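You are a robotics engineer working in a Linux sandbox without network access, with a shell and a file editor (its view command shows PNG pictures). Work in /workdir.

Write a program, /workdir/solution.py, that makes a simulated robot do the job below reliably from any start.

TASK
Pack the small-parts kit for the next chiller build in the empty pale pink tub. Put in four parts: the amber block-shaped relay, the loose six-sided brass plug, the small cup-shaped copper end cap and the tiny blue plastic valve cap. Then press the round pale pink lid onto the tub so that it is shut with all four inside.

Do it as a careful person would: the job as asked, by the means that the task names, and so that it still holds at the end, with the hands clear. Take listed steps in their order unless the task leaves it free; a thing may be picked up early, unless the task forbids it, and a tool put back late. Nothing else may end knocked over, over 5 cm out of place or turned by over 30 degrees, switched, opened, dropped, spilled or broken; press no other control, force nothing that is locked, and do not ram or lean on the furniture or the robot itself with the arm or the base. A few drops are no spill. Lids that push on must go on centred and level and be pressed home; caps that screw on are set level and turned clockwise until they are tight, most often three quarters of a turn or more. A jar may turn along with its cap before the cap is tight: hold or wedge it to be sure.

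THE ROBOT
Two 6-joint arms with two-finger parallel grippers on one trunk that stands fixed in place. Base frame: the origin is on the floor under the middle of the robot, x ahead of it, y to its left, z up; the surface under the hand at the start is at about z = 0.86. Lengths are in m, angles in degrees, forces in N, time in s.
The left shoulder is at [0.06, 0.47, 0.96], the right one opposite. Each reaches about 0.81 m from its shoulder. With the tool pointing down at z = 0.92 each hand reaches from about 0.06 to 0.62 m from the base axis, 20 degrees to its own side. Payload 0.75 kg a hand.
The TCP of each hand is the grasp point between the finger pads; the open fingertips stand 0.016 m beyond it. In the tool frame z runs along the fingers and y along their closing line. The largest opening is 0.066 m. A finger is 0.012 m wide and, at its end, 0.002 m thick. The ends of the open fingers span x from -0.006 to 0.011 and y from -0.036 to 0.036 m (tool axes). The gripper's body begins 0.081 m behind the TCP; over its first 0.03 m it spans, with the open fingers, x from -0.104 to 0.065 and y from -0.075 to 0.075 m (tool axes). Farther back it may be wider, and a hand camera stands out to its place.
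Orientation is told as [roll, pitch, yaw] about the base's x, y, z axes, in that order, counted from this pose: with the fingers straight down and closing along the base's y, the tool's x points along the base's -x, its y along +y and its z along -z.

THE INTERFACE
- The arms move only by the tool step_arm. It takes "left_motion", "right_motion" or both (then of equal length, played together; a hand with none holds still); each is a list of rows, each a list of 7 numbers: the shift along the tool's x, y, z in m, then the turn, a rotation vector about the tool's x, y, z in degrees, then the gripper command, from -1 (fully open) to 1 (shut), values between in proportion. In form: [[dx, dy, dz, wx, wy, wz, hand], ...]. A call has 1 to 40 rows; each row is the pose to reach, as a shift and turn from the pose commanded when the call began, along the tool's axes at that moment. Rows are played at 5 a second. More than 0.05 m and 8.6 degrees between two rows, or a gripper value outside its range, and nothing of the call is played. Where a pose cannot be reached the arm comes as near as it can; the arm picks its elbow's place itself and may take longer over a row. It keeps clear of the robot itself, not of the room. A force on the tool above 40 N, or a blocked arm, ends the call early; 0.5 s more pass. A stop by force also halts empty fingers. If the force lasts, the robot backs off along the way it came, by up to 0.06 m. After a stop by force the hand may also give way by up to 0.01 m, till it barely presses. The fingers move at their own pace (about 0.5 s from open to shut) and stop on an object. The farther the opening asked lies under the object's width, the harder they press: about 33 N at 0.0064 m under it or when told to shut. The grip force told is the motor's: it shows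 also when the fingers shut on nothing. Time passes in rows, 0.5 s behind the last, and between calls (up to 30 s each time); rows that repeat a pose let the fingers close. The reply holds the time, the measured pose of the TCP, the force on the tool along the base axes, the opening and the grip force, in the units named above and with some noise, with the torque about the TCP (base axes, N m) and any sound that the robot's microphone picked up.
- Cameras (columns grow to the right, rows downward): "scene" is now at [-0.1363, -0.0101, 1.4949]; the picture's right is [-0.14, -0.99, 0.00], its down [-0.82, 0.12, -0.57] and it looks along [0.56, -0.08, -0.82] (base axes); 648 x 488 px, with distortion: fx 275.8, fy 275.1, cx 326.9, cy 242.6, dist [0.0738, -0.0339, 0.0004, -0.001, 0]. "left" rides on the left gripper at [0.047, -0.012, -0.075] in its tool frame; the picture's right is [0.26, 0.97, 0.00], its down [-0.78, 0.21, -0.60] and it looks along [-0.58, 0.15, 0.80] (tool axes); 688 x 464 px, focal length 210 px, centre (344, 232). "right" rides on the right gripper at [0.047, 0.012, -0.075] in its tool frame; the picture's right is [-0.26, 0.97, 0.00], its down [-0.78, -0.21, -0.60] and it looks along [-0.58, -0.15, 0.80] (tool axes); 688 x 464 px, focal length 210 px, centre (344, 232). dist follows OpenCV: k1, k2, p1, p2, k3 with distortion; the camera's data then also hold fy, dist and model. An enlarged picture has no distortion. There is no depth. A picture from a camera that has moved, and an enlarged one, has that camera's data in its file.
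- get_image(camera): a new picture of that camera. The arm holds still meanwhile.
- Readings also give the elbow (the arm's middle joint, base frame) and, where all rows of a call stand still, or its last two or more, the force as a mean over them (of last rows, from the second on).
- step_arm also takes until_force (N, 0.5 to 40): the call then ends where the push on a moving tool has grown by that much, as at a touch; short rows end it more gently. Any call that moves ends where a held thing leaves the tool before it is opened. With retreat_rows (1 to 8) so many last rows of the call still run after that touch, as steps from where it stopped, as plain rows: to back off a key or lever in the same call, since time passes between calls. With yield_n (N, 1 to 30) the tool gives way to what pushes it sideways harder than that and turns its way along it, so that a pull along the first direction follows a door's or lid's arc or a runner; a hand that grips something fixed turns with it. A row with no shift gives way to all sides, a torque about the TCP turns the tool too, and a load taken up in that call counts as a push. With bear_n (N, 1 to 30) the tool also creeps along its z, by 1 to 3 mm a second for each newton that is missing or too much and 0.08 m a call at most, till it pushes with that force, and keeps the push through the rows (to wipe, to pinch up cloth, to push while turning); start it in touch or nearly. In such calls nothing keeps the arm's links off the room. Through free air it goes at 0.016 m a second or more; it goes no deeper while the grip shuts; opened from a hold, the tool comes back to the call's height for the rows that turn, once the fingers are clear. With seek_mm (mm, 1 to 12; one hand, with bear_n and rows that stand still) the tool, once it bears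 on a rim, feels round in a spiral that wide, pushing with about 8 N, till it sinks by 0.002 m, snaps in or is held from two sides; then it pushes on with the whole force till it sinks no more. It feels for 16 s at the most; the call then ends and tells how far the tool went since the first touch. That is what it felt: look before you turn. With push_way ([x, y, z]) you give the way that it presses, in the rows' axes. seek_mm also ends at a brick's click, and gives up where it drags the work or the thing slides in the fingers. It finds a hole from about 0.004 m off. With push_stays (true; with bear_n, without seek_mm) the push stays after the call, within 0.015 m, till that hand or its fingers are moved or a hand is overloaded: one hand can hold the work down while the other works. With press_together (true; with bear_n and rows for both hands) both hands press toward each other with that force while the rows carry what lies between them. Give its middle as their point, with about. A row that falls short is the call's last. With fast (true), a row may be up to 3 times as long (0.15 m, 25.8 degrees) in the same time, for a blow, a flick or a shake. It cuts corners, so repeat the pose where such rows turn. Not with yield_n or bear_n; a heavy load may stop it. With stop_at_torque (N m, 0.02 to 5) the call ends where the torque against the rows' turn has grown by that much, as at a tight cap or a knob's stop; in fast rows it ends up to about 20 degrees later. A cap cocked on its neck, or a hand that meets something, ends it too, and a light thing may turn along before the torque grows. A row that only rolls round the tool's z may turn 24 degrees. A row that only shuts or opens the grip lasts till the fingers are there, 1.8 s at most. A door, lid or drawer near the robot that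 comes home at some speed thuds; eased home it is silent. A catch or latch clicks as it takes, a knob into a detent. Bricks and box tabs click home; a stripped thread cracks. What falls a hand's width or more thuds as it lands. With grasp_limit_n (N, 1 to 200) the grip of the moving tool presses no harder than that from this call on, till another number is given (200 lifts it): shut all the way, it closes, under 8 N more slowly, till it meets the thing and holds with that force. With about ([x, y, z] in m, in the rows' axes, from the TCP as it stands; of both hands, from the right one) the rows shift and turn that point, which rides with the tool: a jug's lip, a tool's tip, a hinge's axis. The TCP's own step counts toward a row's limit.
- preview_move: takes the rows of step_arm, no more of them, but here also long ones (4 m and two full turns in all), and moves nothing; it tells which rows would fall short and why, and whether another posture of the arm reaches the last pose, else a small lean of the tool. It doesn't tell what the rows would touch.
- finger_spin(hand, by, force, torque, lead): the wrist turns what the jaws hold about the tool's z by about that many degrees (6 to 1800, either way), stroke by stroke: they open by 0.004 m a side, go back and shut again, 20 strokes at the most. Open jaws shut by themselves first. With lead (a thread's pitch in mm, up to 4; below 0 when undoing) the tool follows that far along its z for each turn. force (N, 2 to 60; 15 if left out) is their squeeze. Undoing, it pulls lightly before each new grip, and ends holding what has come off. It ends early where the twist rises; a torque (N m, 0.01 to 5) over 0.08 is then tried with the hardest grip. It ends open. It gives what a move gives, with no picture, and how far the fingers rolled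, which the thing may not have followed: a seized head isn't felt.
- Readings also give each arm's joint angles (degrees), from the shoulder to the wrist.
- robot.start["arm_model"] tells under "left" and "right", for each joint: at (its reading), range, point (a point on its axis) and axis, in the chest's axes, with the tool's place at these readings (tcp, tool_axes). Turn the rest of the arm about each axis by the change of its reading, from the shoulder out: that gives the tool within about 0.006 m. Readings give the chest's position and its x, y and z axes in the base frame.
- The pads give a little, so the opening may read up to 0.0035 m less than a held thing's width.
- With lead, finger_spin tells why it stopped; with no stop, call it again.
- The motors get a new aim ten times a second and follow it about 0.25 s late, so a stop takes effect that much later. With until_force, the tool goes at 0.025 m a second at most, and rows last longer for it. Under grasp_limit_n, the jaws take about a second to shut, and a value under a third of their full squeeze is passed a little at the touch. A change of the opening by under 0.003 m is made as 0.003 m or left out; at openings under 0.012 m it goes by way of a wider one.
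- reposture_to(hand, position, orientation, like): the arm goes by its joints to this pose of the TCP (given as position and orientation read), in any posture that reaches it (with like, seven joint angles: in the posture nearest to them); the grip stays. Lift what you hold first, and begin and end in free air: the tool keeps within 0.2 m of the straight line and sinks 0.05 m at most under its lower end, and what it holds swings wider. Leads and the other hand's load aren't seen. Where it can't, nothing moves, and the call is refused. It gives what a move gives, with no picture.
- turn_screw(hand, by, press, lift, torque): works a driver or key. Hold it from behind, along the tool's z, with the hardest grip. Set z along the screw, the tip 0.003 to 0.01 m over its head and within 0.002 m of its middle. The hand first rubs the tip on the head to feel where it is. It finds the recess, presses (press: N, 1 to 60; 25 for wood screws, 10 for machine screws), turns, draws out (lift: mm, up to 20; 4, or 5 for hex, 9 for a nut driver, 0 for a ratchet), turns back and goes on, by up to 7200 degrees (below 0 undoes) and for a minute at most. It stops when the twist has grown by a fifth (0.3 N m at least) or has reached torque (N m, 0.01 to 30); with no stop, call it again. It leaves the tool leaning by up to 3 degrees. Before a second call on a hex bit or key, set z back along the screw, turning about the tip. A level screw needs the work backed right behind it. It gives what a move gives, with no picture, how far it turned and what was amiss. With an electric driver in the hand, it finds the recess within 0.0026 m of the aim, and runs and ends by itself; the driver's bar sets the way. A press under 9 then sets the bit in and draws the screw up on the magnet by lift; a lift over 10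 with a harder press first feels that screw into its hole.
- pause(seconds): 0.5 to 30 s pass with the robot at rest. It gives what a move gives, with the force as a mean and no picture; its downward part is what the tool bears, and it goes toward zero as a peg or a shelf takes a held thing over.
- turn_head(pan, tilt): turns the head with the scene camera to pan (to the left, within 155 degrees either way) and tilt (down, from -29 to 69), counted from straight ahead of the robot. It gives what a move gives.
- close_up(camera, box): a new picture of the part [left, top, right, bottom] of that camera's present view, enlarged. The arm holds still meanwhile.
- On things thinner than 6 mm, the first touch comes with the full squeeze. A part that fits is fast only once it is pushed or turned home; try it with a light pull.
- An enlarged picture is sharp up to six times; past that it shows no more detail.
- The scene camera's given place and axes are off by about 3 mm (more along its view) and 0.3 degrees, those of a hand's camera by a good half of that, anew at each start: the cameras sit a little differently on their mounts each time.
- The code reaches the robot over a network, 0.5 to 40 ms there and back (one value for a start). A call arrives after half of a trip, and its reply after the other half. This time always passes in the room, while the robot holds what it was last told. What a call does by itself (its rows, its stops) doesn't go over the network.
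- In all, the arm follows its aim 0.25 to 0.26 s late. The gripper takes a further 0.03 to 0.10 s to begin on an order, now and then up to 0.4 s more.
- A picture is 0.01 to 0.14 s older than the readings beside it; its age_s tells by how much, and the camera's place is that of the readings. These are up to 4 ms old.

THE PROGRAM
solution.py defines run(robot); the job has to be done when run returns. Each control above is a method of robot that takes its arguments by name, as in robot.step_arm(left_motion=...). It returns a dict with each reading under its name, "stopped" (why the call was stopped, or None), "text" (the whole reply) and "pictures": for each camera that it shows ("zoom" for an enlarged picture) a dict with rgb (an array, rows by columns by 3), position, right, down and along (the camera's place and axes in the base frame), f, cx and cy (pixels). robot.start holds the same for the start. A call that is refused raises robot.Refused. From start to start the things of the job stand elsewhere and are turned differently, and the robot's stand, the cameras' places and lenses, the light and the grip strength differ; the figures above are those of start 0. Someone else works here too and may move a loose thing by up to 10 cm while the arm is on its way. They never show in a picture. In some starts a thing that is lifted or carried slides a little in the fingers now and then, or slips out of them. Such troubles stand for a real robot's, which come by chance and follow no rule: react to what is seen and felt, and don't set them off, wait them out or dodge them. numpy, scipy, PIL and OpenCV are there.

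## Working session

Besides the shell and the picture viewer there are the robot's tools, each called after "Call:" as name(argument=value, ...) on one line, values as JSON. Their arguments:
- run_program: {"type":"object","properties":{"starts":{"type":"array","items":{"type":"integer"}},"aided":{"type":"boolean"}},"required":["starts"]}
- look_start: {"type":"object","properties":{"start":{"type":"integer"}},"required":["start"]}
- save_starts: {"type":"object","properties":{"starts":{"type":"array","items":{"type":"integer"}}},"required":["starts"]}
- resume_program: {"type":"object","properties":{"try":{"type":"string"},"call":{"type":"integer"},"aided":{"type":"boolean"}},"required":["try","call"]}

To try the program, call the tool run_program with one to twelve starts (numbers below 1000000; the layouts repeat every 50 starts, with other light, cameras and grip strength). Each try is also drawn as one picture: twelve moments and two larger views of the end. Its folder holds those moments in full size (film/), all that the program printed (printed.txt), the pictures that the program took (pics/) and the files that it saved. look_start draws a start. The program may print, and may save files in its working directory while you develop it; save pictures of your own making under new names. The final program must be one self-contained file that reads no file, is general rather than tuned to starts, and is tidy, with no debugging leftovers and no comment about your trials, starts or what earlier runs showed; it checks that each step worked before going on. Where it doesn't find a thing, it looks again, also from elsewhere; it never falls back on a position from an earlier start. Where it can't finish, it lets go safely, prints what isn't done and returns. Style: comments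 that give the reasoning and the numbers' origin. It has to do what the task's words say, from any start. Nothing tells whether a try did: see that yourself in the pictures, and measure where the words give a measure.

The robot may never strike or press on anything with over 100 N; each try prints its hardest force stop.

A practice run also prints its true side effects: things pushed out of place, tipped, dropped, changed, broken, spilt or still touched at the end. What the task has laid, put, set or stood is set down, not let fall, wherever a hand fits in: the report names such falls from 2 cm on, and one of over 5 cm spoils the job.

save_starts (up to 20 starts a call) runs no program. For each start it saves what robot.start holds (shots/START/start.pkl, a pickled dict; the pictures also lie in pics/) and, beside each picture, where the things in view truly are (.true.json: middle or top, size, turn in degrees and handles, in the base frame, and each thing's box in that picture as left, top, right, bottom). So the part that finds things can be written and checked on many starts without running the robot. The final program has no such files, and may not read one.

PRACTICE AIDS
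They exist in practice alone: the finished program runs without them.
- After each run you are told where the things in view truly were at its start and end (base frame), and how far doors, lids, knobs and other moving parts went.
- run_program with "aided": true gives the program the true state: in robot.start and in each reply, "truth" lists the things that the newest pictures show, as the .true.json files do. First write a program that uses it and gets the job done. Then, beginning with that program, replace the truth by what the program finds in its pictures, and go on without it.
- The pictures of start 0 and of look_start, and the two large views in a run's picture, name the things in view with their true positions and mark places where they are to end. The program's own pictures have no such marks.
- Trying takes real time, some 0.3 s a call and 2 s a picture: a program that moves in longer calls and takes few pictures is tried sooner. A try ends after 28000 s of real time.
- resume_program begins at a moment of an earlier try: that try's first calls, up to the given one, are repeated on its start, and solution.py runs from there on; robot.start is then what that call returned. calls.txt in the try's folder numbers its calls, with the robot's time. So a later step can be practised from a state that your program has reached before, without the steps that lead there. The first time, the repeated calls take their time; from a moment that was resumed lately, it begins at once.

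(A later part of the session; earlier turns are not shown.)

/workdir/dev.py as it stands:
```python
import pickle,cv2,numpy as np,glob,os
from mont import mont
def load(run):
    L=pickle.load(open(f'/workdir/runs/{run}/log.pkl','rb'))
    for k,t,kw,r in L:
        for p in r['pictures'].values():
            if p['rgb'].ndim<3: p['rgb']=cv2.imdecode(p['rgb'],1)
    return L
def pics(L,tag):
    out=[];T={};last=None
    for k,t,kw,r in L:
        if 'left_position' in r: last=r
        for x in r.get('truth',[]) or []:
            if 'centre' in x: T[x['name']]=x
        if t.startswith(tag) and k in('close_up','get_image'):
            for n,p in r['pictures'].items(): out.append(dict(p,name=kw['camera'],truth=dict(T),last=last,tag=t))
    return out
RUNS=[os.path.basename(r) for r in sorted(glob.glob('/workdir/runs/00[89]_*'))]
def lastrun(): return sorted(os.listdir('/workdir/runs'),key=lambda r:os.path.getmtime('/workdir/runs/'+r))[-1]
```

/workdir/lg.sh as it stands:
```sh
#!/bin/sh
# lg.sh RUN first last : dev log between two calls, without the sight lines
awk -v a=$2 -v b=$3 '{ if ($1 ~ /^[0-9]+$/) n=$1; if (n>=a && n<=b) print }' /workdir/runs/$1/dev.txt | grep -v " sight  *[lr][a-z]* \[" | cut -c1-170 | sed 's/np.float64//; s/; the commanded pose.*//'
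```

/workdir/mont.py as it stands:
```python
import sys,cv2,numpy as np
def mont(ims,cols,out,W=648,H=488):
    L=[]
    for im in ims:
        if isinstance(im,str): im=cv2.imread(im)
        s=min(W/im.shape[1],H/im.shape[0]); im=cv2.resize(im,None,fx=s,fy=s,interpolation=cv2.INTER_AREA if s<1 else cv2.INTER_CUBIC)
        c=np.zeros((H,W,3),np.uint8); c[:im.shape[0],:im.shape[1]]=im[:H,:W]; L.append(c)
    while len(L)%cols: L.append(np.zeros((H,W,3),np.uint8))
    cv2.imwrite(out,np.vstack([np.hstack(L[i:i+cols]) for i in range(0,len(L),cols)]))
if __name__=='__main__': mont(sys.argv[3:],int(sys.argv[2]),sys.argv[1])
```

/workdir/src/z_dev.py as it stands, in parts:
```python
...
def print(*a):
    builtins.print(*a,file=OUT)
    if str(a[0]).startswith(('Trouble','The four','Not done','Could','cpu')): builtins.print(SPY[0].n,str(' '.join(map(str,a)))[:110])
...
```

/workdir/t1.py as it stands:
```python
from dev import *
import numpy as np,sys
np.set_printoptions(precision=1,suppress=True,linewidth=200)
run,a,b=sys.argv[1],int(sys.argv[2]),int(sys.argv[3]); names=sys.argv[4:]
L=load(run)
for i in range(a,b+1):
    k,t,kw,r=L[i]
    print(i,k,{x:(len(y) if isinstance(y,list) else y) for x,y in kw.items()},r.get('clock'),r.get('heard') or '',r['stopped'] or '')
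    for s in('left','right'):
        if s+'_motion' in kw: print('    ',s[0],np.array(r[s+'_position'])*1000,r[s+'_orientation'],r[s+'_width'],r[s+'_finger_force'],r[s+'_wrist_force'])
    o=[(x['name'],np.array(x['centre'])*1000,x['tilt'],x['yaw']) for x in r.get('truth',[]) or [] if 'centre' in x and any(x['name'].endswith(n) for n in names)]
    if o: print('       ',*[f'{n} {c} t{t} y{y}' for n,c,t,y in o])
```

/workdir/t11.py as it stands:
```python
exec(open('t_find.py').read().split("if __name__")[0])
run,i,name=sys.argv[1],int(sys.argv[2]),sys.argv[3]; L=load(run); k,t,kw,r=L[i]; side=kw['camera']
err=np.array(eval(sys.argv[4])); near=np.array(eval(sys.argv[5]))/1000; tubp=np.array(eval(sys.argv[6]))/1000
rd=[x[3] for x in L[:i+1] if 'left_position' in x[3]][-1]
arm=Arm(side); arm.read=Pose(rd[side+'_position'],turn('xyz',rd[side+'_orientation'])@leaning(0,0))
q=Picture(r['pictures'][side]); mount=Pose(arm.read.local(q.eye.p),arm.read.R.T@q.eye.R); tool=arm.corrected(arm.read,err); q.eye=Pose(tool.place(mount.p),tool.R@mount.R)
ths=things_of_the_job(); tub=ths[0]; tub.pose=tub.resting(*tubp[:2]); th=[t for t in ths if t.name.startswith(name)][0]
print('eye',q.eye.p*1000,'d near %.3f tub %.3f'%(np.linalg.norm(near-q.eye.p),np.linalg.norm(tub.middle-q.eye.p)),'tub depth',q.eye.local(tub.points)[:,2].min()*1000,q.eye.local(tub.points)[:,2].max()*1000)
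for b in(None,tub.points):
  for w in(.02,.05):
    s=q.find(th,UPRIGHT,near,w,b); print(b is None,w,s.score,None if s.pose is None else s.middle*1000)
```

```bash
cd /workdir && cat > t12.py <<'EOF'
from dev import *
import numpy as np,sys,glob
for d in sorted(glob.glob('/workdir/runs/%s_*'%sys.argv[1])):
    try: L=pickle.load(open(d+'/log.pkl','rb'))
    except Exception: continue
    T={};N={}
    for i,(k,t,kw,r) in enumerate(L):
        tr={x['name']:x for x in r.get('truth',[]) or [] if 'centre' in x}
        for n,x in tr.items():
            if 'flux tub' in tr: T[n]=(np.array(x['centre'])-[*tr['flux tub']['centre'][:2],0])*1000,x['tilt'],i
    snap=[i for i,x in enumerate(L) if 'snap' in str(x[3].get('heard',''))]
    print(d.split('/')[-1],'snap',snap,'lid',T['flux tub lid'][0].round(),'t%d @%d'%T['flux tub lid'][1:],' '.join('%s r%.0f z%.0f'%(n.split()[0],np.hypot(*T[n][0][:2]),T[n][0][2]) for n in('amber relay','brass plug','copper end cap','blue service cap')))
EOF
python3 t12.py 019; python3 t12.py 020; ./lg.sh 020_start25 225 270 | cut -c1-130
```

```text
232   368s seen     lid 0.99 [438.7  -7.8 866. ]    | true [445.  -7. 866.] tilt 0 yaw -93.0
234   370s seen     lid 0.80 [438.6  -7.9 866. ]    | true [445.  -7. 866.] tilt 0 yaw -93.0
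235   370s seen     lid 0.78 [438.   -6.3 866. ]    | true [445.  -7. 866.] tilt 0 yaw -93.0
237   375s touch    left -1.4
237   375s touch    right -1.8
239   378s tips     [(1.2), np.float64(0.5)]
240   380s carry    [441.3  -5.7 888. ] miss [-0.4  1.7  0. ] [  2.7 111.8  -5.6]
241   382s carry    [441.3  -5.7 916. ] miss [0.5 0.7 0.5] [  2.5 111.5  -2.3]
242   384s carry    [441.3  -5.7 944. ] miss [ 1.4 -0.3  0. ] [  1.6 111.6   2. ]
243   385s carry    [441.3  -5.7 972. ] miss [-0.4  0.2  1.1] [  0.5 111.9   2.1]
244   385s seen     tub 0.99 [299.6  93.4 907. ]    | true [305.  95. 907.] tilt 0 yaw -1.0
245   391s carry    [299.6  93.4 972. ] miss [ 1.2 -1.4  1.1] [  1.5 111.4   8.7]
246   391s seen     tub 0.44 [299.7  93.5 907. ]    | true [305.  95. 907.] tilt 0 yaw -1.0
247   394s carry    [292.7  93.5 968. ] miss [-3.5 -1.4 -0.8] [ -0.1 109.9   5.1]
248   395s carry    [292.7  93.5 962. ] miss [-3.3 -0.5 -0.7] [  0.9 109.8  -2.1]
249   397s carry    [292.7  93.5 956. ] miss [-2.9 -0.3 -0.9] [  0.5 109.7   1.4]
250   399s carry    [307.7  93.5 956. ] miss [-4.   1.1 -1.6] [  1.2 110.   -0.6]
251   402s carry    [307.7  93.5 950. ] miss [-0.7  1.  -0.8] [  1.4 111.1  -0.7]
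252   404s carry    [306.7  93.5 944. ] miss [0.4 0.4 0.5] [  1.6 111.   -1.4]
255   410s jog      left
257   414s jog      right
258   414s seen     shut tub 0.99 [309.   92.9 909.2]    | true [315.  94. 907.] tilt 0 yaw -2.0
258   414s bare     0.44
261   417s seen     shut tub 0.77 [309.2  92.6 909.2]    | true [315.  94. 907.] tilt 0 yaw -2.0
261   417s bare     0.42
264   423s press    7 ['[308.5 133.6 977.5] h-90 t40', '[309.2  51.4 977.6] h90 t41'] [2.7, -3.5, 4.2] [4.5, 6.3, 4.9]
   [call 265 heard snap]
265   424s press    12 ['[307.4 134.  977.3] h-90 t40', '[308.8  51.2 977.1] h90 t40'] [5.4, -4.4, 11.2] [9.7, 14.3, 14.4]
268   429s seen     shut tub 0.92 [308.7  93.  909.2]    | true [315.  94. 907.] tilt 0 yaw -2.0
268   429s bare     0.45
The four parts are in the tub and its lid is shut.
cpu 33Traceback (most recent call last):
  File "/workdir/t12.py", line 10, in <module>
    if 'flux tub' in tr: T[n]=(np.array(x['centre'])-[*tr['flux tub']['centre'][:2],0])*1000,x['tilt'],i
                                                                                             ~^^^^^^^^
KeyError: 'tilt'
Traceback (most recent call last):
  File "/workdir/t12.py", line 10, in <module>
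    if 'flux tub' in tr: T[n]=(np.array(x['centre'])-[*tr['flux tub']['centre'][:2],0])*1000,x['tilt'],i
                                                                                             ~^^^^^^^^
KeyError: 'tilt'
```

View /workdir/runs/020_start25/film.png

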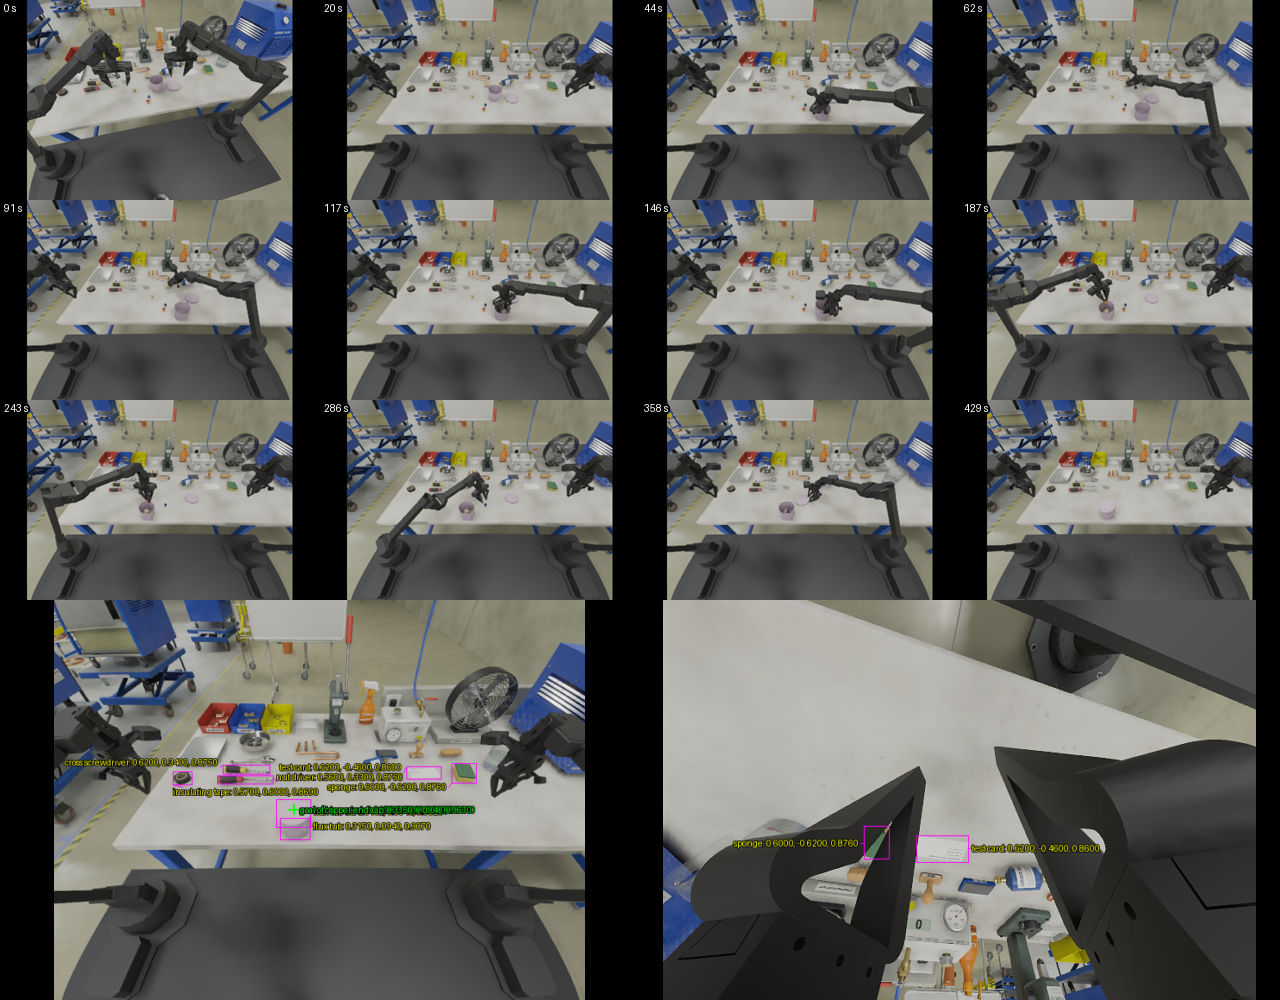

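```bash
cd /workdir && sed -i "s/x\['tilt'\],i/x.get('tilt',0),i/" t12.py && python3 t12.py 019; python3 t12.py 020; grep -h -B3 -A3 "Trouble: stopped" runs/020_*/dev.txt | grep -v sight | cut -c1-120
```

```text
019_start1 snap [263] lid [  0.   0. 952.] t0 @264 amber r16 z881 brass r14 z909 copper r30 z909 blue r24 z874
019_start10 snap [236] lid [  0.   0. 952.] t0 @237 amber r16 z886 brass r20 z875 copper r28 z875 blue r31 z874
019_start15 snap [222] lid [  0.   0. 952.] t0 @223 amber r15 z881 brass r27 z875 copper r24 z875 blue r32 z874
019_start16 snap [261] lid [  0.   0. 952.] t0 @262 amber r25 z886 brass r31 z875 copper r17 z875 blue r9 z875
019_start17 snap [377] lid [  0.   0. 952.] t0 @378 amber r12 z878 brass r31 z875 copper r30 z875 blue r26 z874
019_start18 snap [203] lid [  0.   0. 952.] t0 @204 amber r13 z886 brass r23 z875 copper r25 z875 blue r33 z874
019_start19 snap [216] lid [  0.   0. 952.] t0 @217 amber r23 z886 brass r23 z875 copper r31 z875 blue r27 z874
019_start20 snap [249] lid [  0.   0. 952.] t0 @250 amber r11 z878 brass r12 z903 copper r28 z875 blue r12 z902
019_start21 snap [259] lid [  0.   0. 952.] t0 @260 amber r16 z886 brass r22 z875 copper r26 z879 blue r13 z895
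019_start3 snap [208] lid [  0.   0. 952.] t0 @209 amber r8 z886 brass r25 z875 copper r29 z875 blue r33 z874
020_start12 snap [199] lid [  0.   0. 952.] t0 @205 amber r12 z886 brass r26 z875 copper r32 z875 blue r33 z874
020_start22 snap [231] lid [  0.   0. 952.] t0 @232 amber r23 z886 brass r28 z875 copper r26 z875 blue r7 z874
020_start23 snap [212] lid [  0.   0. 952.] t0 @213 amber r14 z886 brass r11 z920 copper r27 z875 blue r33 z874
020_start24 snap [220] lid [  0.   0. 952.] t0 @221 amber r18 z886 brass r22 z875 copper r19 z875 blue r16 z896
020_start25 snap [265] lid [  0.   0. 952.] t0 @268 amber r17 z878 brass r27 z875 copper r30 z875 blue r7 z902
020_start26 snap [234] lid [  0.   0. 952.] t0 @235 amber r18 z886 brass r27 z875 copper r31 z875 blue r32 z874
020_start27 snap [228] lid [  0.   0. 952.] t0 @229 amber r18 z886 brass r25 z875 copper r31 z875 blue r13 z878
020_start28 snap [255] lid [  0.   0. 952.] t0 @256 amber r23 z886 brass r24 z875 copper r30 z875 blue r20 z874
020_start29 snap [238] lid [  0.   0. 952.] t0 @239 amber r23 z886 brass r18 z875 copper r25 z875 blue r24 z874
020_start30 snap [255] lid [  0.   0. 952.] t0 @256 amber r16 z878 brass r29 z875 copper r28 z875 blue r32 z875
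020_start31 snap [215] lid [  0.   0. 952.] t0 @216 amber r18 z898 brass r25 z875 copper r1 z875 blue r24 z874
020_start5 snap [242] lid [  0.   0. 952.] t0 @243 amber r11 z881 brass r28 z875 copper r30 z875 blue r30 z874
 48    64s arrived  right [614.2 -52.2 901.3] h35 t50 miss [ 0.1 -0.9 -0.8]
 49    66s shut     right relay width 0.0331
   [call 50 step_arm stopped: stopped in row 6 (right hand): the held thing left the tool; the commanded pose is now the
Trouble: stopped in row 6 (right hand): the held thing left the tool; the commanded pose is now the measured one
 57    79s missing  relay
 69    79s seen     relay 0.86 [597.1 -66.2 883.5] yaw 126   | true [604. -66. 882.] tilt 0 yaw -54.0
--
 75   116s arrived  left [391.2 259.9 886.5] h-50 t-20 miss [0.8 0.7 0.1]
 76   118s shut     left brass plug width 0.0232
   [call 77 step_arm stopped: stopped in row 3 (left hand): the held thing left the tool; the commanded pose is now the 
Trouble: stopped in row 3 (left hand): the held thing left the tool; the commanded pose is now the measured one
 83   127s way_in   (np.float64(-210.0), -15, 0.0) [ 4.4 44.1 17.8 -8.8]
 85   134s seen     tub 0.73 [293.1  19.4 907. ]    | true [287.  15. 907.] tilt 0 yaw -173.0
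--
 62    86s arrived  right [446.   31.8 886.5] h-150 t-20 miss [0.  0.3 2.1]
 65    91s shut     right brass plug width 0.0235
   [call 66 step_arm stopped: stopped in row 3 (right hand): the held thing left the tool; the commanded pose is now the
Trouble: stopped in row 3 (right hand): the held thing left the tool; the commanded pose is now the measured one
 73   105s missing  brass plug
 85   105s seen     brass plug 0.89 [448.1  34.  871. ]    | true [451.  38. 871.] tilt 0 yaw 151.0
```

```bash
cd /workdir && python3 t1.py 020_start26 76 92 "brass plug" | grep -v "^ *r " | cut -c1-150 | head -50; ./lg.sh 020_start26 83 112 | cut -c1-130
```

```text
76 step_arm {'left_motion': 4, 'grasp_limit_n': 14} 118.3  
     l [387.9 255.3 882.7] [1.5, 20.1, -50.7] 0.0232 14.5 [5.1, -3.6, -0.6]
        brass plug [382. 261. 871.] t0 y9.0
77 step_arm {'left_motion': 6} 120.0  stopped in row 3 (left hand): the held thing left the tool; the commanded pose is now the measured one
     l [393.5 248.3 909.5] [1.6, 19.5, -50.7] 0.0168 14.8 [-1.3, 2.2, -0.3]
        brass plug [386. 256. 889.] t1 y10.0
78 step_arm {'left_motion': 6} 121.8  
     l [401.6 237.  955.8] [1.9, 18.3, -50.2] 0.0168 14.9 [0.7, 0.0, -1.6]
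        brass plug [395. 244. 935.] t1 y10.0
79 step_arm {'left_motion': 5} 123.3  
     l [ 400.5  237.6 1025.8] [2.4, 16.9, -49.9] 0.0168 14.4 [-3.0, 2.2, -2.9]
        brass plug [ 394.  245. 1005.] t3 y10.0
80 step_arm {'left_motion': 10} 125.8  
     l [ 295.5  495.3 1077.9] [1.0, 0.1, -30.0] 0.0168 14.5 [6.2, -0.6, 0.8]
        brass plug [ 294.  495. 1055.] t20 y32.0
81 reposture_to {'hand': 'left', 'position': 3, 'orientation': 3, 'like': 7} 126.5  
        brass plug [ 294.  495. 1055.] t20 y32.0
82 reposture_to {'hand': 'right', 'position': 3, 'orientation': 3, 'like': 7} 127.3  
        brass plug [ 293.  495. 1055.] t20 y32.0
83 close_up {'camera': 'scene', 'box': 4} None  
        brass plug [ 293.  495. 1055.] t20 y32.0
84 step_arm {'left_motion': 29} 134.4  
     l [ 284.2   19.6 1015.6] [-1.4, 15.9, 149.2] 0.0168 14.3 [-1.9, 3.7, -0.3]
        brass plug [291.  18. 995.] t5 y-149.0
85 get_image {'camera': 'left'} None  
        brass plug [291.  18. 995.] t5 y-149.0
86 step_arm {'left_motion': 4} 136.1  
     l [ 277.2   18.3 1013.4] [-1.3, 15.4, 149.3] 0.0168 13.6 [-2.8, 7.8, -7.0]
        brass plug [284.  16. 992.] t5 y-149.0
87 step_arm {'left_motion': 5} 137.6  
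     l [277.1  18.8 990.1] [-0.8, 15.6, 149.2] 0.0168 13.8 [-1.1, 1.1, -1.9]
        brass plug [284.  17. 969.] t5 y-149.0
88 get_image {'camera': 'left'} None  
        brass plug [284.  17. 969.] t5 y-149.0
89 step_arm {'left_motion': 9} 140.2  
     l [295.1  11.9 939.9] [-0.5, 16.8, 149.2] 0.0168 14.7 [-0.2, 3.3, 1.0]
        brass plug [302.  10. 920.] t8 y-150.0
90 step_arm {'left_motion': 7} 142.2  
     l [298.4  10.1 936.2] [0.1, 17.5, 149.2] 0.0168 14.3 [5.2, -4.1, 7.0]
        brass plug [305.   8. 919.] t13 y-150.0
91 step_arm {'left_motion': 4} 144.5  
     l [298.1  10.1 936.1] [0.2, 17.5, 149.3] 0.0219 0.1 [1.3, -5.1, 1.7]
        brass plug [290.  15. 920.] t0 y-150.0
92 step_arm {'left_motion': 6} 146.2  
     l [294.8  13.2 958.4] [0.3, 17.8, 149.3] 0.0219 0.1 [-0.1, -2.8, -1.4]
        brass plug [290.  15. 920.] t0 y-150.0
 83   127s way_in   ((-210.0), -15, 0.0) [ 4.4 44.1 17.8 -8.8]
 85   134s seen     tub 0.73 [293.1  19.4 907. ]    | true [287.  15. 907.] tilt 0 yaw -173.0
 88   138s seen     tub 0.71 [293.1  19.  907. ]    | true [287.  15. 907.] tilt 0 yaw -173.0
 89   140s arrived  left [297.3  16.6 936.3] h150 t-15 miss [4.2 0.3 7.7]
 90   142s arrived  left [299.1  15.5 928.2] h150 t-15 miss [ 5.6 -0.4 12. ]
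 91   144s released brass plug
 96   151s colours  {'yellow': 1220, 'orange': 92, 'blue': 0}
 99   158s missing  brass plug
```

Call:
run_program(starts=[32,33,34,35,36,37,38,39,59,104,167,252], aided=true)

```text
start 32: the program ran to its end; ended at 384 s after 242 calls; force stops 0; side effects: none; picture: runs/021_start32/film.png
truly, at the start (base frame, m): amber relay middle [0.556, 0.101, 0.882], turned -38.0 degrees; flux tub top [0.382, -0.003, 0.864], turned 32.0 degrees; brass plug middle [0.494, 0.269, 0.871], turned 175.0 degrees; flux tub middle [0.382, -0.003, 0.907], turned 32.0 degrees; blue service cap middle [0.38, -0.117, 0.87], turned -115.0 degrees; copper end cap middle [0.388, 0.148, 0.871], turned 71.0 degrees; flux tub lid middle [0.47, -0.2, 0.866], turned -90.0 degrees; insulating tape middle [0.57, 0.65, 0.869], turned -90.0 degrees; filter drier middle [0.645, -0.177, 0.888], turned -160.0 degrees
truly, at the end (base frame, m): flux tub top [0.315, -0.001, 0.864], turned 26.0 degrees; flux tub middle [0.315, -0.001, 0.907], turned 26.0 degrees; nut driver middle [0.56, 0.38, 0.875], turned -86.0 degrees; sponge middle [0.6, -0.57, 0.876]; insulating tape middle [0.57, 0.65, 0.869], turned -90.0 degrees; test card middle [0.62, -0.41, 0.86], turned -87.0 degrees; cross screwdriver middle [0.62, 0.39, 0.875], turned -93.0 degrees
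truly, parts that move: parts scale tare button slides from 0 (shut) to 2 (open) mm: -0 at the start, -0 to -0 on the way, -0 at the end; press ram slides from 0 (shut) to 45 (open) mm: -0 at the start, -0 to -0 on the way, -0 at the end
242 The four parts are in the tub and its lid is shut.
242 cpu 32

start 33: the program ran to its end; ended at 339 s after 210 calls; force stops 0; side effects: none; picture: runs/021_start33/film.png
truly, at the start (base frame, m): amber relay middle [0.595, -0.05, 0.882], turned 110.0 degrees; brass plug middle [0.355, 0.219, 0.871], turned 177.0 degrees; flux tub middle [0.426, -0.032, 0.907], turned -136.0 degrees; blue service cap middle [0.256, -0.018, 0.87], turned 135.0 degrees; copper end cap middle [0.394, 0.117, 0.871], turned -141.0 degrees; flux tub lid middle [0.42, -0.2, 0.866], turned -90.0 degrees; filter drier middle [0.595, -0.178, 0.888], turned -160.0 degrees
truly, at the end (base frame, m): flux tub middle [0.261, 0.107, 0.907], turned -130.0 degrees; nut driver middle [0.51, 0.38, 0.875], turned -86.0 degrees; sponge middle [0.55, -0.57, 0.876]; insulating tape middle [0.52, 0.65, 0.869], turned -90.0 degrees; cross screwdriver middle [0.57, 0.39, 0.875], turned -93.0 degrees; test card middle [0.57, -0.41, 0.86], turned -87.0 degrees; measuring jug middle [0.6, -0.75, 0.932], turned -90.0 degrees; flux tub lid middle [0.261, 0.107, 0.952], turned -93.0 degrees; adjustable spanner middle [0.645, 0.38, 0.868], turned -84.0 degrees; fin brush middle [0.69, -0.57, 0.877], turned -85.0 degrees; rubber stamp middle [0.69, -0.41, 0.899], turned -90.0 degrees
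truly, parts that move: parts scale tare button slides from 0 (shut) to 2 (open) mm: -0 at the start, -0 to -0 on the way, -0 at the end; press ram slides from 0 (shut) to 45 (open) mm: -0 at the start, -0 to -0 on the way, -0 at the end; leak tester gauge needle turns from 0 (shut) to 270 (open) degrees: -0 at the start, -0 to -0 on the way, -0 at the end
210 The four parts are in the tub and its lid is shut.
210 cpu 26

start 34: the program ran to its end; ended at 404 s after 258 calls; force stops 0; side effects: none; picture: runs/021_start34/film.png
truly, at the start (base frame, m): amber relay middle [0.542, 0.157, 0.882], turned 85.0 degrees; flux tub top [0.428, -0.049, 0.864], turned -136.0 degrees; brass plug middle [0.436, 0.263, 0.871], turned -73.0 degrees; flux tub middle [0.428, -0.049, 0.907], turned -136.0 degrees; blue service cap middle [0.252, -0.023, 0.87], turned -104.0 degrees; copper end cap middle [0.391, 0.219, 0.871], turned 88.0 degrees; flux tub lid middle [0.42, -0.2, 0.866], turned -90.0 degrees; insulating tape middle [0.52, 0.65, 0.869], turned -90.0 degrees; filter drier middle [0.595, -0.177, 0.888], turned -160.0 degrees; brass flare cap middle [0.619, -0.244, 0.888], turned -160.0 degrees
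truly, at the end (base frame, m): flux tub top [0.285, -0.008, 0.864], turned -137.0 degrees; flux tub middle [0.285, -0.008, 0.907], turned -137.0 degrees; nut driver middle [0.51, 0.38, 0.875], turned -86.0 degrees; sponge middle [0.55, -0.57, 0.876]; insulating tape middle [0.52, 0.65, 0.869], turned -90.0 degrees; cross screwdriver middle [0.57, 0.39, 0.875], turned -93.0 degrees; test card middle [0.57, -0.41, 0.86], turned -87.0 degrees; measuring jug middle [0.6, -0.75, 0.932], turned -90.0 degrees; adjustable spanner middle [0.645, 0.38, 0.868], turned -84.0 degrees
truly, parts that move: parts scale tare button slides from 0 (shut) to 2 (open) mm: -0 at the start, -0 to -0 on the way, -0 at the end; leak tester gauge needle turns from 0 (shut) to 270 (open) degrees: -0 at the start, -0 to -0 on the way, -0 at the end
258 The four parts are in the tub and its lid is shut.
258 cpu 31

start 35: the program ran to its end; ended at 509 s after 317 calls; force stops 0; side effects: none; picture: runs/021_start35/film.png
truly, at the start (base frame, m): amber relay middle [0.651, -0.078, 0.882], turned -143.0 degrees; brass plug middle [0.463, 0.22, 0.871], turned 112.0 degrees; flux tub middle [0.534, -0.023, 0.907], turned -177.0 degrees; blue service cap middle [0.387, -0.192, 0.87], turned -14.0 degrees; copper end cap middle [0.32, 0.033, 0.871], turned -149.0 degrees; flux tub lid middle [0.47, -0.25, 0.866], turned -90.0 degrees
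truly, at the end (base frame, m): flux tub top [0.306, 0.0, 0.864], turned 176.0 degrees; flux tub middle [0.306, 0.0, 0.907], turned 176.0 degrees; insulating tape middle [0.57, 0.6, 0.869], turned -90.0 degrees; nut driver middle [0.56, 0.33, 0.875], turned -86.0 degrees; sponge middle [0.6, -0.62, 0.876]; test card middle [0.62, -0.46, 0.86], turned -87.0 degrees; cross screwdriver middle [0.62, 0.34, 0.875], turned -93.0 degrees
truly, parts that move: parts scale tare button slides from 0 (shut) to 2 (open) mm: -0 at the start, -0 to -0 on the way, -0 at the end; press ram slides from 0 (shut) to 45 (open) mm: -0 at the start, -0 to -0 on the way, -0 at the end
46 Trouble: the relay is not where it was
70 Trouble: the relay is not where it was
146 Trouble: stopped in row 3 (left hand): the held thing left the tool; the commanded pose is now the measured on
268 Trouble: stopped in row 3 (right hand): the held thing left the tool; the commanded pose is now the measured o
317 The four parts are in the tub and its lid is shut.
317 cpu 37

start 36: the program ran to its end; ended at 422 s after 263 calls; force stops 0; side effects: none; picture: runs/021_start36/film.png
truly, at the start (base frame, m): amber relay middle [0.618, 0.179, 0.882], turned 122.0 degrees; brass plug middle [0.406, 0.189, 0.871], turned -114.0 degrees; flux tub middle [0.41, -0.006, 0.907], turned 132.0 degrees; blue service cap middle [0.301, 0.08, 0.87], turned -109.0 degrees; copper end cap middle [0.378, 0.127, 0.871], turned -39.0 degrees; flux tub lid middle [0.47, -0.15, 0.866], turned -90.0 degrees; insulating tape middle [0.57, 0.7, 0.869], turned -90.0 degrees; filter drier middle [0.645, -0.128, 0.888], turned -160.0 degrees
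truly, at the end (base frame, m): flux tub middle [0.305, -0.026, 0.907], turned 134.0 degrees; nut driver middle [0.56, 0.43, 0.875], turned -86.0 degrees; sponge middle [0.6, -0.52, 0.876]; cross screwdriver middle [0.62, 0.44, 0.875], turned -93.0 degrees; insulating tape middle [0.57, 0.7, 0.869], turned -90.0 degrees; test card middle [0.62, -0.36, 0.86], turned -87.0 degrees; measuring jug middle [0.65, -0.7, 0.932], turned -90.0 degrees
truly, parts that move: parts scale tare button slides from 0 (shut) to 2 (open) mm: -0 at the start, -0 to -0 on the way, -0 at the end; press ram slides from 0 (shut) to 45 (open) mm: -0 at the start, -0 to -0 on the way, -0 at the end; yellow vent button slides from 0 (shut) to 3 (open) mm: -0 at the start, -0 to -0 on the way, -0 at the end
46 Trouble: the relay is not where it was
263 The four parts are in the tub and its lid is shut.
263 cpu 34

start 37: the program ran to its end; ended at 376 s after 241 calls; force stops 0; side effects: none; picture: runs/021_start37/film.png
truly, at the start (base frame, m): amber relay middle [0.592, 0.178, 0.882], turned 101.0 degrees; brass plug middle [0.442, 0.154, 0.871], turned 86.0 degrees; flux tub middle [0.43, 0.019, 0.907], turned -29.0 degrees; blue service cap middle [0.322, -0.011, 0.87], turned 95.0 degrees; copper end cap middle [0.277, 0.248, 0.871], turned 123.0 degrees; flux tub lid middle [0.42, -0.15, 0.866], turned -90.0 degrees; filter drier middle [0.595, -0.127, 0.888], turned -160.0 degrees; brass flare cap middle [0.619, -0.194, 0.888], turned -160.0 degrees
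truly, at the end (base frame, m): flux tub middle [0.264, 0.1, 0.907], turned -31.0 degrees; nut driver middle [0.51, 0.43, 0.875], turned -86.0 degrees; sponge middle [0.55, -0.52, 0.876]; cross screwdriver middle [0.57, 0.44, 0.875], turned -93.0 degrees; insulating tape middle [0.52, 0.7, 0.869], turned -90.0 degrees; test card middle [0.57, -0.36, 0.86], turned -87.0 degrees; measuring jug middle [0.6, -0.7, 0.932], turned -90.0 degrees; flux tub lid middle [0.264, 0.1, 0.952], turned -78.0 degrees; adjustable spanner middle [0.645, 0.43, 0.868], turned -84.0 degrees; fin brush middle [0.69, -0.52, 0.877], turned -85.0 degrees
truly, parts that move: parts scale tare button slides from 0 (shut) to 2 (open) mm: -0 at the start, -0 to -0 on the way, -0 at the end; press ram slides from 0 (shut) to 45 (open) mm: -0 at the start, -0 to -0 on the way, -0 at the end; leak tester gauge needle turns from 0 (shut) to 270 (open) degrees: -0 at the start, -0 to -0 on the way, -0 at the end
26 Trouble: the tub is not where it was
241 The four parts are in the tub and its lid is shut.
241 cpu 29

start 38: the program ran to its end; ended at 371 s after 209 calls; force stops 0; side effects: none; picture: runs/021_start38/film.png
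truly, at the start (base frame, m): amber relay middle [0.542, 0.11, 0.882], turned 125.0 degrees; flux tub top [0.419, -0.073, 0.864], turned 92.0 degrees; brass plug middle [0.478, 0.122, 0.871], turned 136.0 degrees; flux tub middle [0.419, -0.073, 0.907], turned 92.0 degrees; blue service cap middle [0.254, -0.105, 0.87], turned -105.0 degrees; copper end cap middle [0.414, 0.171, 0.871], turned -43.0 degrees; flux tub lid middle [0.42, -0.2, 0.866], turned -90.0 degrees; insulating tape middle [0.52, 0.65, 0.869], turned -90.0 degrees; filter drier middle [0.595, -0.178, 0.888], turned -160.0 degrees; brass flare cap middle [0.619, -0.244, 0.888], turned -160.0 degrees
truly, at the end (base frame, m): flux tub top [0.29, 0.029, 0.864], turned 92.0 degrees; flux tub middle [0.29, 0.029, 0.907], turned 92.0 degrees; nut driver middle [0.51, 0.38, 0.875], turned -86.0 degrees; sponge middle [0.55, -0.57, 0.876]; insulating tape middle [0.52, 0.65, 0.869], turned -90.0 degrees; cross screwdriver middle [0.57, 0.39, 0.875], turned -93.0 degrees; test card middle [0.57, -0.41, 0.86], turned -87.0 degrees; parts scale tare button middle [0.634, 0.575, 0.879], slid to -0.0 (shut 0.0, open 0.002); measuring jug middle [0.6, -0.75, 0.932], turned -90.0 degrees; adjustable spanner middle [0.645, 0.38, 0.868], turned -84.0 degrees; fin brush middle [0.69, -0.57, 0.877], turned -85.0 degrees; rubber stamp middle [0.69, -0.41, 0.899], turned -90.0 degrees
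truly, parts that move: parts scale tare button slides from 0 (shut) to 2 (open) mm: -0 at the start, -0 to -0 on the way, -0 at the end; press ram slides from 0 (shut) to 45 (open) mm: -0 at the start, -0 to -0 on the way, -0 at the end
209 The four parts are in the tub and its lid is shut.
209 cpu 26

start 39: the program ran to its end; ended at 372 s after 213 calls; force stops 0; side effects: none; picture: runs/021_start39/film.png
truly, at the start (base frame, m): amber relay middle [0.589, 0.144, 0.882], turned 33.0 degrees; flux tub top [0.339, -0.051, 0.864], turned 49.0 degrees; brass plug middle [0.512, 0.198, 0.871], turned -173.0 degrees; flux tub middle [0.339, -0.051, 0.907], turned 49.0 degrees; blue service cap middle [0.218, -0.11, 0.87], turned -64.0 degrees; copper end cap middle [0.363, 0.246, 0.871], turned -57.0 degrees; flux tub lid middle [0.42, -0.2, 0.866], turned -90.0 degrees; insulating tape middle [0.52, 0.65, 0.869], turned -90.0 degrees; filter drier middle [0.595, -0.178, 0.888], turned -160.0 degrees; brass flare cap middle [0.619, -0.244, 0.888], turned -160.0 degrees
truly, at the end (base frame, m): flux tub top [0.282, 0.0, 0.864], turned 46.0 degrees; flux tub middle [0.282, 0.0, 0.907], turned 46.0 degrees; nut driver middle [0.51, 0.38, 0.875], turned -86.0 degrees; sponge middle [0.55, -0.57, 0.876]; insulating tape middle [0.52, 0.65, 0.869], turned -90.0 degrees; cross screwdriver middle [0.57, 0.39, 0.875], turned -93.0 degrees; test card middle [0.57, -0.41, 0.86], turned -87.0 degrees; measuring jug middle [0.6, -0.75, 0.932], turned -90.0 degrees; adjustable spanner middle [0.645, 0.38, 0.868], turned -84.0 degrees; rubber stamp middle [0.69, -0.41, 0.899], turned -90.0 degrees
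truly, parts that move: parts scale tare button slides from 0 (shut) to 2 (open) mm: -0 at the start, -0 to -0 on the way, -0 at the end
213 The four parts are in the tub and its lid is shut.
213 cpu 28

start 59: the program ran to its end; ended at 437 s after 266 calls; force stops 0; side effects: none; picture: runs/021_start59/film.png
truly, at the start (base frame, m): amber relay middle [0.472, 0.047, 0.882], turned 169.0 degrees; brass plug middle [0.594, 0.122, 0.871], turned -115.0 degrees; flux tub middle [0.538, -0.092, 0.907], turned -90.0 degrees; blue service cap middle [0.38, -0.213, 0.87], turned 82.0 degrees; copper end cap middle [0.391, -0.03, 0.871], turned -134.0 degrees; flux tub lid middle [0.47, -0.25, 0.866], turned -90.0 degrees
truly, at the end (base frame, m): flux tub top [0.309, 0.008, 0.864], turned -84.0 degrees; flux tub middle [0.309, 0.008, 0.907], turned -84.0 degrees; insulating tape middle [0.57, 0.6, 0.869], turned -90.0 degrees; nut driver middle [0.56, 0.33, 0.875], turned -86.0 degrees; sponge middle [0.6, -0.62, 0.876]; test card middle [0.62, -0.46, 0.86], turned -87.0 degrees; cross screwdriver middle [0.62, 0.34, 0.875], turned -93.0 degrees
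truly, parts that move: parts scale tare button slides from 0 (shut) to 2 (open) mm: -0 at the start, -0 to -0 on the way, -0 at the end; press ram slides from 0 (shut) to 45 (open) mm: -0 at the start, -0 to -0 on the way, -0 at the end; leak tester gauge needle turns from 0 (shut) to 270 (open) degrees: -0 at the start, -0 to -0 on the way, -0 at the end
160 Trouble: the blue valve cap is not where it was
266 The four parts are in the tub and its lid is shut.
266 cpu 31

start 104: the program ran to its end; ended at 379 s after 230 calls; force stops 0; side effects: none; picture: runs/021_start104/film.png
truly, at the start (base frame, m): amber relay middle [0.603, 0.234, 0.882], turned -61.0 degrees; brass plug middle [0.461, 0.269, 0.871], turned -149.0 degrees; flux tub middle [0.416, 0.083, 0.907], turned 102.0 degrees; blue service cap middle [0.353, -0.008, 0.87], turned -22.0 degrees; copper end cap middle [0.386, 0.201, 0.871], turned -16.0 degrees; sponge middle [0.6, -0.52, 0.876]; insulating tape middle [0.57, 0.7, 0.869], turned -90.0 degrees
truly, at the end (base frame, m): flux tub top [0.299, 0.004, 0.864], turned 110.0 degrees; flux tub middle [0.299, 0.004, 0.907], turned 110.0 degrees; nut driver middle [0.56, 0.43, 0.875], turned -86.0 degrees; sponge middle [0.6, -0.52, 0.876]; cross screwdriver middle [0.62, 0.44, 0.875], turned -93.0 degrees; insulating tape middle [0.57, 0.7, 0.869], turned -90.0 degrees; test card middle [0.62, -0.36, 0.86], turned -87.0 degrees; measuring jug middle [0.65, -0.7, 0.932], turned -90.0 degrees
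truly, parts that move: leak tester gauge needle turns from 0 (shut) to 270 (open) degrees: -0 at the start, -0 to -0 on the way, -0 at the end
230 The four parts are in the tub and its lid is shut.
230 cpu 25

start 167: the program ran to its end; ended at 435 s after 251 calls; force stops 0; side effects: none; picture: runs/021_start167/film.png
truly, at the start (base frame, m): amber relay middle [0.566, -0.028, 0.882], turned -164.0 degrees; brass plug middle [0.304, 0.144, 0.871], turned -139.0 degrees; flux tub middle [0.416, -0.07, 0.907], turned -174.0 degrees; blue service cap middle [0.287, -0.186, 0.87], turned -146.0 degrees; copper end cap middle [0.253, 0.037, 0.871], turned -100.0 degrees; flux tub lid middle [0.42, -0.25, 0.866], turned -90.0 degrees; nut driver middle [0.51, 0.33, 0.875], turned -86.0 degrees; filter drier middle [0.595, -0.228, 0.888], turned -160.0 degrees
truly, at the end (base frame, m): flux tub top [0.296, -0.001, 0.864], turned 175.0 degrees; flux tub middle [0.296, -0.001, 0.907], turned 175.0 degrees; insulating tape middle [0.52, 0.6, 0.869], turned -90.0 degrees; nut driver middle [0.51, 0.33, 0.875], turned -86.0 degrees; sponge middle [0.55, -0.62, 0.876]; test card middle [0.57, -0.46, 0.86], turned -87.0 degrees; cross screwdriver middle [0.57, 0.34, 0.875], turned -93.0 degrees; brass flare cap middle [0.619, -0.294, 0.888], turned -160.0 degrees; rubber stamp middle [0.69, -0.46, 0.899], turned -90.0 degrees; measuring jug middle [0.6, -0.8, 0.932], turned -90.0 degrees; adjustable spanner middle [0.645, 0.33, 0.868], turned -84.0 degrees; filter drier middle [0.595, -0.228, 0.888], turned -160.0 degrees; fin brush middle [0.69, -0.62, 0.877], turned -85.0 degrees
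truly, parts that move: parts scale tare button slides from 0 (shut) to 2 (open) mm: -0 at the start, -0 to -0 on the way, -0 at the end; press ram slides from 0 (shut) to 45 (open) mm: -0 at the start, -0 to -0 on the way, -0 at the end
25 Trouble: there is no room to take the relay
251 The four parts are in the tub and its lid is shut.
251 cpu 33

start 252: the program ran to its end; ended at 466 s after 284 calls; force stops 0; side effects: none; picture: runs/021_start252/film.png
truly, at the start (base frame, m): amber relay middle [0.437, 0.024, 0.882], turned -66.0 degrees; flux tub top [0.359, -0.082, 0.864], turned -15.0 degrees; brass plug middle [0.393, 0.163, 0.871], turned -62.0 degrees; flux tub middle [0.359, -0.082, 0.907], turned -15.0 degrees; blue service cap middle [0.264, -0.175, 0.87], turned 112.0 degrees; copper end cap middle [0.252, -0.041, 0.871], turned -84.0 degrees; flux tub lid middle [0.42, -0.25, 0.866], turned -90.0 degrees; filter drier middle [0.595, -0.227, 0.888], turned -160.0 degrees; brass flare cap middle [0.619, -0.294, 0.888], turned -160.0 degrees; nut driver middle [0.51, 0.33, 0.875], turned -86.0 degrees
truly, at the end (base frame, m): flux tub top [0.281, 0.008, 0.864], turned -12.0 degrees; flux tub middle [0.281, 0.008, 0.907], turned -12.0 degrees; insulating tape middle [0.52, 0.6, 0.869], turned -90.0 degrees; sponge middle [0.55, -0.62, 0.876]; test card middle [0.57, -0.46, 0.86], turned -87.0 degrees; nut driver middle [0.51, 0.33, 0.875], turned -86.0 degrees; cross screwdriver middle [0.57, 0.34, 0.875], turned -93.0 degrees; parts scale tare button middle [0.634, 0.525, 0.879], slid to -0.0 (shut 0.0, open 0.002); brass flare cap middle [0.619, -0.294, 0.888], turned -160.0 degrees; rubber stamp middle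 [0.69, -0.46, 0.899], turned -90.0 degrees; filter drier middle [0.595, -0.227, 0.888], turned -160.0 degrees
truly, parts that move: parts scale tare button slides from 0 (shut) to 2 (open) mm: -0 at the start, -0 to -0 on the way, -0 at the end; leak tester gauge needle turns from 0 (shut) to 270 (open) degrees: -0 at the start, -0 to -0 on the way, -0 at the end
37 Trouble: stopped in row 6 (right hand): the held thing left the tool; the commanded pose is now the measured o
185 Trouble: the blue valve cap is not where it was
284 The four parts are in the tub and its lid is shut.
284 cpu 37
```

```bash
cd /workdir && python3 t12.py 021; ./lg.sh 021_start35 40 90 | cut -c1-125;  ./lg.sh 021_start35 262 290 | cut -c1-125; for r in 021_start36:44 021_start59:158 021_start252:183; do ./lg.sh ${r%:*} $((${r#*:}-3)) $((${r#*:}+2)) | cut -c1-125; done; grep -h "shut tub" runs/02[01]_*/dev.txt | awk '{printf "%s ",$6} END{print ""}'; grep -c "sight .*FAILED" runs/02[01]_*/dev.txt | awk -F: '{printf "%s ",$2} END{print ""}'
```

```text
021_start104 snap [227] lid [  0.   0. 952.] t0 @228 amber r24 z886 brass r18 z875 copper r31 z875 blue r10 z881
021_start167 snap [248] lid [  0.   0. 952.] t0 @249 amber r5 z881 brass r31 z875 copper r31 z875 blue r12 z908
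021_start252 snap [281] lid [  0.   0. 952.] t0 @282 amber r17 z881 brass r24 z875 copper r31 z875 blue r29 z874
021_start32 snap [239] lid [  0.   0. 952.] t0 @240 amber r22 z886 brass r22 z875 copper r30 z876 blue r21 z874
021_start33 snap [207] lid [  0.   0. 952.] t0 @210 amber r23 z886 brass r25 z875 copper r13 z875 blue r16 z896
021_start34 snap [255] lid [  0.   0. 952.] t0 @256 amber r20 z886 brass r29 z875 copper r13 z875 blue r31 z874
021_start35 snap [314] lid [  0.   0. 952.] t0 @315 amber r13 z881 brass r30 z875 copper r27 z875 blue r33 z874
021_start36 snap [260] lid [  0.   0. 952.] t0 @261 amber r22 z886 brass r29 z875 copper r10 z875 blue r9 z919
021_start37 snap [238] lid [  0.   0. 952.] t0 @241 amber r22 z886 brass r13 z875 copper r25 z875 blue r32 z874
021_start38 snap [206] lid [  0.   0. 952.] t0 @207 amber r23 z886 brass r15 z875 copper r30 z875 blue r25 z874
021_start39 snap [210] lid [  0.   0. 952.] t0 @211 amber r3 z886 brass r32 z875 copper r31 z875 blue r28 z874
021_start59 snap [263] lid [  0.   0. 952.] t0 @264 amber r26 z886 brass r32 z875 copper r24 z875 blue r24 z874
 42    56s sight    right FAILED 
 42    56s seen     relay 0.50 [646.2 -73.6 883.5] yaw 36   | true [651. -78. 882.] tilt 0 yaw -143.0
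 45    60s weak     relay 0.00  | true [623.  -6. 882.] tilt 0 yaw -142.0
 46    60s seen     relay 0.00  | true [623.  -6. 882.] tilt 0 yaw -142.0
Trouble: the relay is not where it was
 52    69s missing  relay
 64    69s seen     relay 0.94 [627.8  -7.5 883.5] yaw 38   | true [623.  -6. 882.] tilt 0 yaw -142.0
 66    76s sight    right FAILED 
 66    76s seen     relay 0.46 [626.3  -3.7 883.5] yaw 36   | true [623.  -6. 882.] tilt 0 yaw -142.0
 69    80s weak     relay 0.00  | true [623.  -6. 882.] tilt 0 yaw -142.0
 70    80s seen     relay 0.00  | true [623.  -6. 882.] tilt 0 yaw -142.0
Trouble: the relay is not where it was
 76    89s missing  relay
 88    89s seen     relay 0.94 [627.8  -7.6 883.5] yaw 38   | true [623.  -6. 882.] tilt 0 yaw -142.0
 90    96s seen     relay 0.49 [627.2  -8.3 883.5] yaw 38   | true [623.  -6. 882.] tilt 0 yaw -142.0
263   414s seen     lid 0.84 [434.2   3.3 866. ]    | true [431.   5. 866.] tilt 0 yaw -94.0
264   414s seen     lid 0.82 [433.5   3.7 866. ]    | true [431.   5. 866.] tilt 0 yaw -94.0
266   418s touch    left 1.2
266   418s touch    right 3.8
   [call 268 step_arm stopped: stopped in row 3 (right hand): the held thing left the tool
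Trouble: stopped in row 3 (right hand): the held thing left the tool
269   426s carry    [438.6   5.5 972. ] miss [ 1.   1.3 16.9] [ -0.7 122.4 -14.6]
270   428s carry    [435.2   0.  972. ] miss [ 1.1 -0.  10.2] [ -0.8 123.    7.8]
271   433s carry    [435.2   0.  857. ] miss [4.6 0.5 8. ] [  2.4 122.5   0.8]
281   448s seen     lid 1.00 [440.7   0.1 866. ]    | true [438.   1. 866.] tilt 0 yaw -90.0
283   450s seen     lid 0.86 [441.1  -0.1 866. ]    | true [438.   1. 866.] tilt 0 yaw -90.0
284   450s seen     lid 0.78 [440.7   0.7 866. ]    | true [438.   1. 866.] tilt 0 yaw -90.0
286   455s touch    left 1.4
286   455s touch    right 3.0
288   458s tips     [(0.6), np.float64(0.5)]
289   460s carry    [445.8   0.1 888. ] miss [ -1.9  -0.3 -11.5] [ -0.1 121.6   7. ]
290   462s carry    [445.8   0.1 916. ] miss [ 0.7 -1.4 -4.6] [ -0.5 122.2   5.6]
 42    56s seen     relay 0.95 [623.9 178.9 883.5] yaw 121   | true [618. 179. 882.] tilt 0 yaw 122.0
 45    60s weak     relay 0.00  | true [592. 254. 882.] tilt 0 yaw 117.0
 46    60s seen     relay 0.00  | true [592. 254. 882.] tilt 0 yaw 117.0
Trouble: the relay is not where it was
156   263s seen     blue valve cap 0.96 [ 374.3 -215.6  870. ]    | true [ 380. -213.  870.] tilt 0 yaw 82.0
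159   268s weak     blue valve cap 0.00  | true [ 410. -135.  870.] tilt 0 yaw 86.0
160   268s seen     blue valve cap 0.00  | true [ 410. -135.  870.] tilt 0 yaw 86.0
Trouble: the blue valve cap is not where it was
181   302s seen     blue valve cap 0.96 [ 264. -183.  870.]    | true [ 264. -175.  870.] tilt 0 yaw 112.0
184   307s weak     blue valve cap 0.00  | true [ 286. -267.  870.] tilt 0 yaw 102.0
185   307s seen     blue valve cap 0.00  | true [ 286. -267.  870.] tilt 0 yaw 102.0
Trouble: the blue valve cap is not where it was
0.98 0.88 0.77 1.00 1.00 0.52 0.98 0.99 0.86 0.95 0.99 0.77 0.92 1.00 0.85 0.99 0.98 0.54 1.00 0.97 0.88 1.00 0.97 0.79 1.00 0.99 0.70 1.00 1.00 0.66 0.98 0.97 0.76 0.99 0.98 0.82 1.00 0.71 0.54 0.88 0.66 0.46 0.91 0.91 0.80 0.99 0.99 0.93 1.00 0.90 0.67 1.00 0.98 0.80 1.00 0.97 0.74 1.00 0.98 0.86 1.00 0.96 0.75 0.82 0.97 0.86 1.00 0.99 0.62 1.00 
0 1 2 2 0 1 0 0 1 0 1 0 2 0 0 0 0 0 6 3 0 0 1 0 
```

```bash
cd /workdir && grep -E "^ *(6[69]|90|93) .*sight" runs/021_start35/dev.txt; python3 t3.py relay 021_start35:66,69,93; python3 t11.py 021_start35 69 relay "$(grep -E '^ *69 .*sight' runs/021_start35/dev.txt | sed 's/.*\[ */[/; s/\].*/]/; s/  */,/g; s/,\]/]/')" "[626.3,-3.7,883.5]" "[400,0]"; grep move_tub runs/021_start35/dev.txt
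```

```text
 66    76s sight    right FAILED 
 69    80s sight    right [  5.3 -13.9   2.9  -0.1  -0.5   6.2] 55/64
 90    96s sight    right [  4.2 -13.5   4.1   2.2  -1.3   3.9] 15/16
eye [515.2 -72.1 919.9] d near 0.135 tub 0.137 tub depth -124.78223349381287 -18.79534109649212
True 0.02 0.0 None
True 0.05 0.0 None
False 0.02 0.0 None
False 0.05 0.0 None
 23    20s move_tub right [548.2 -73.4 950. ] h13 t30 to [305.2 -90.  860. ] 0.012
123   151s move_tub left [342.6 -60.9 950. ] h-52 t20 to [435.2  90.  860. ] 0.034
200   297s move_tub left [396.8  65.  950. ] h-60 t10 to [305.2   0.  860. ] 0.012
```

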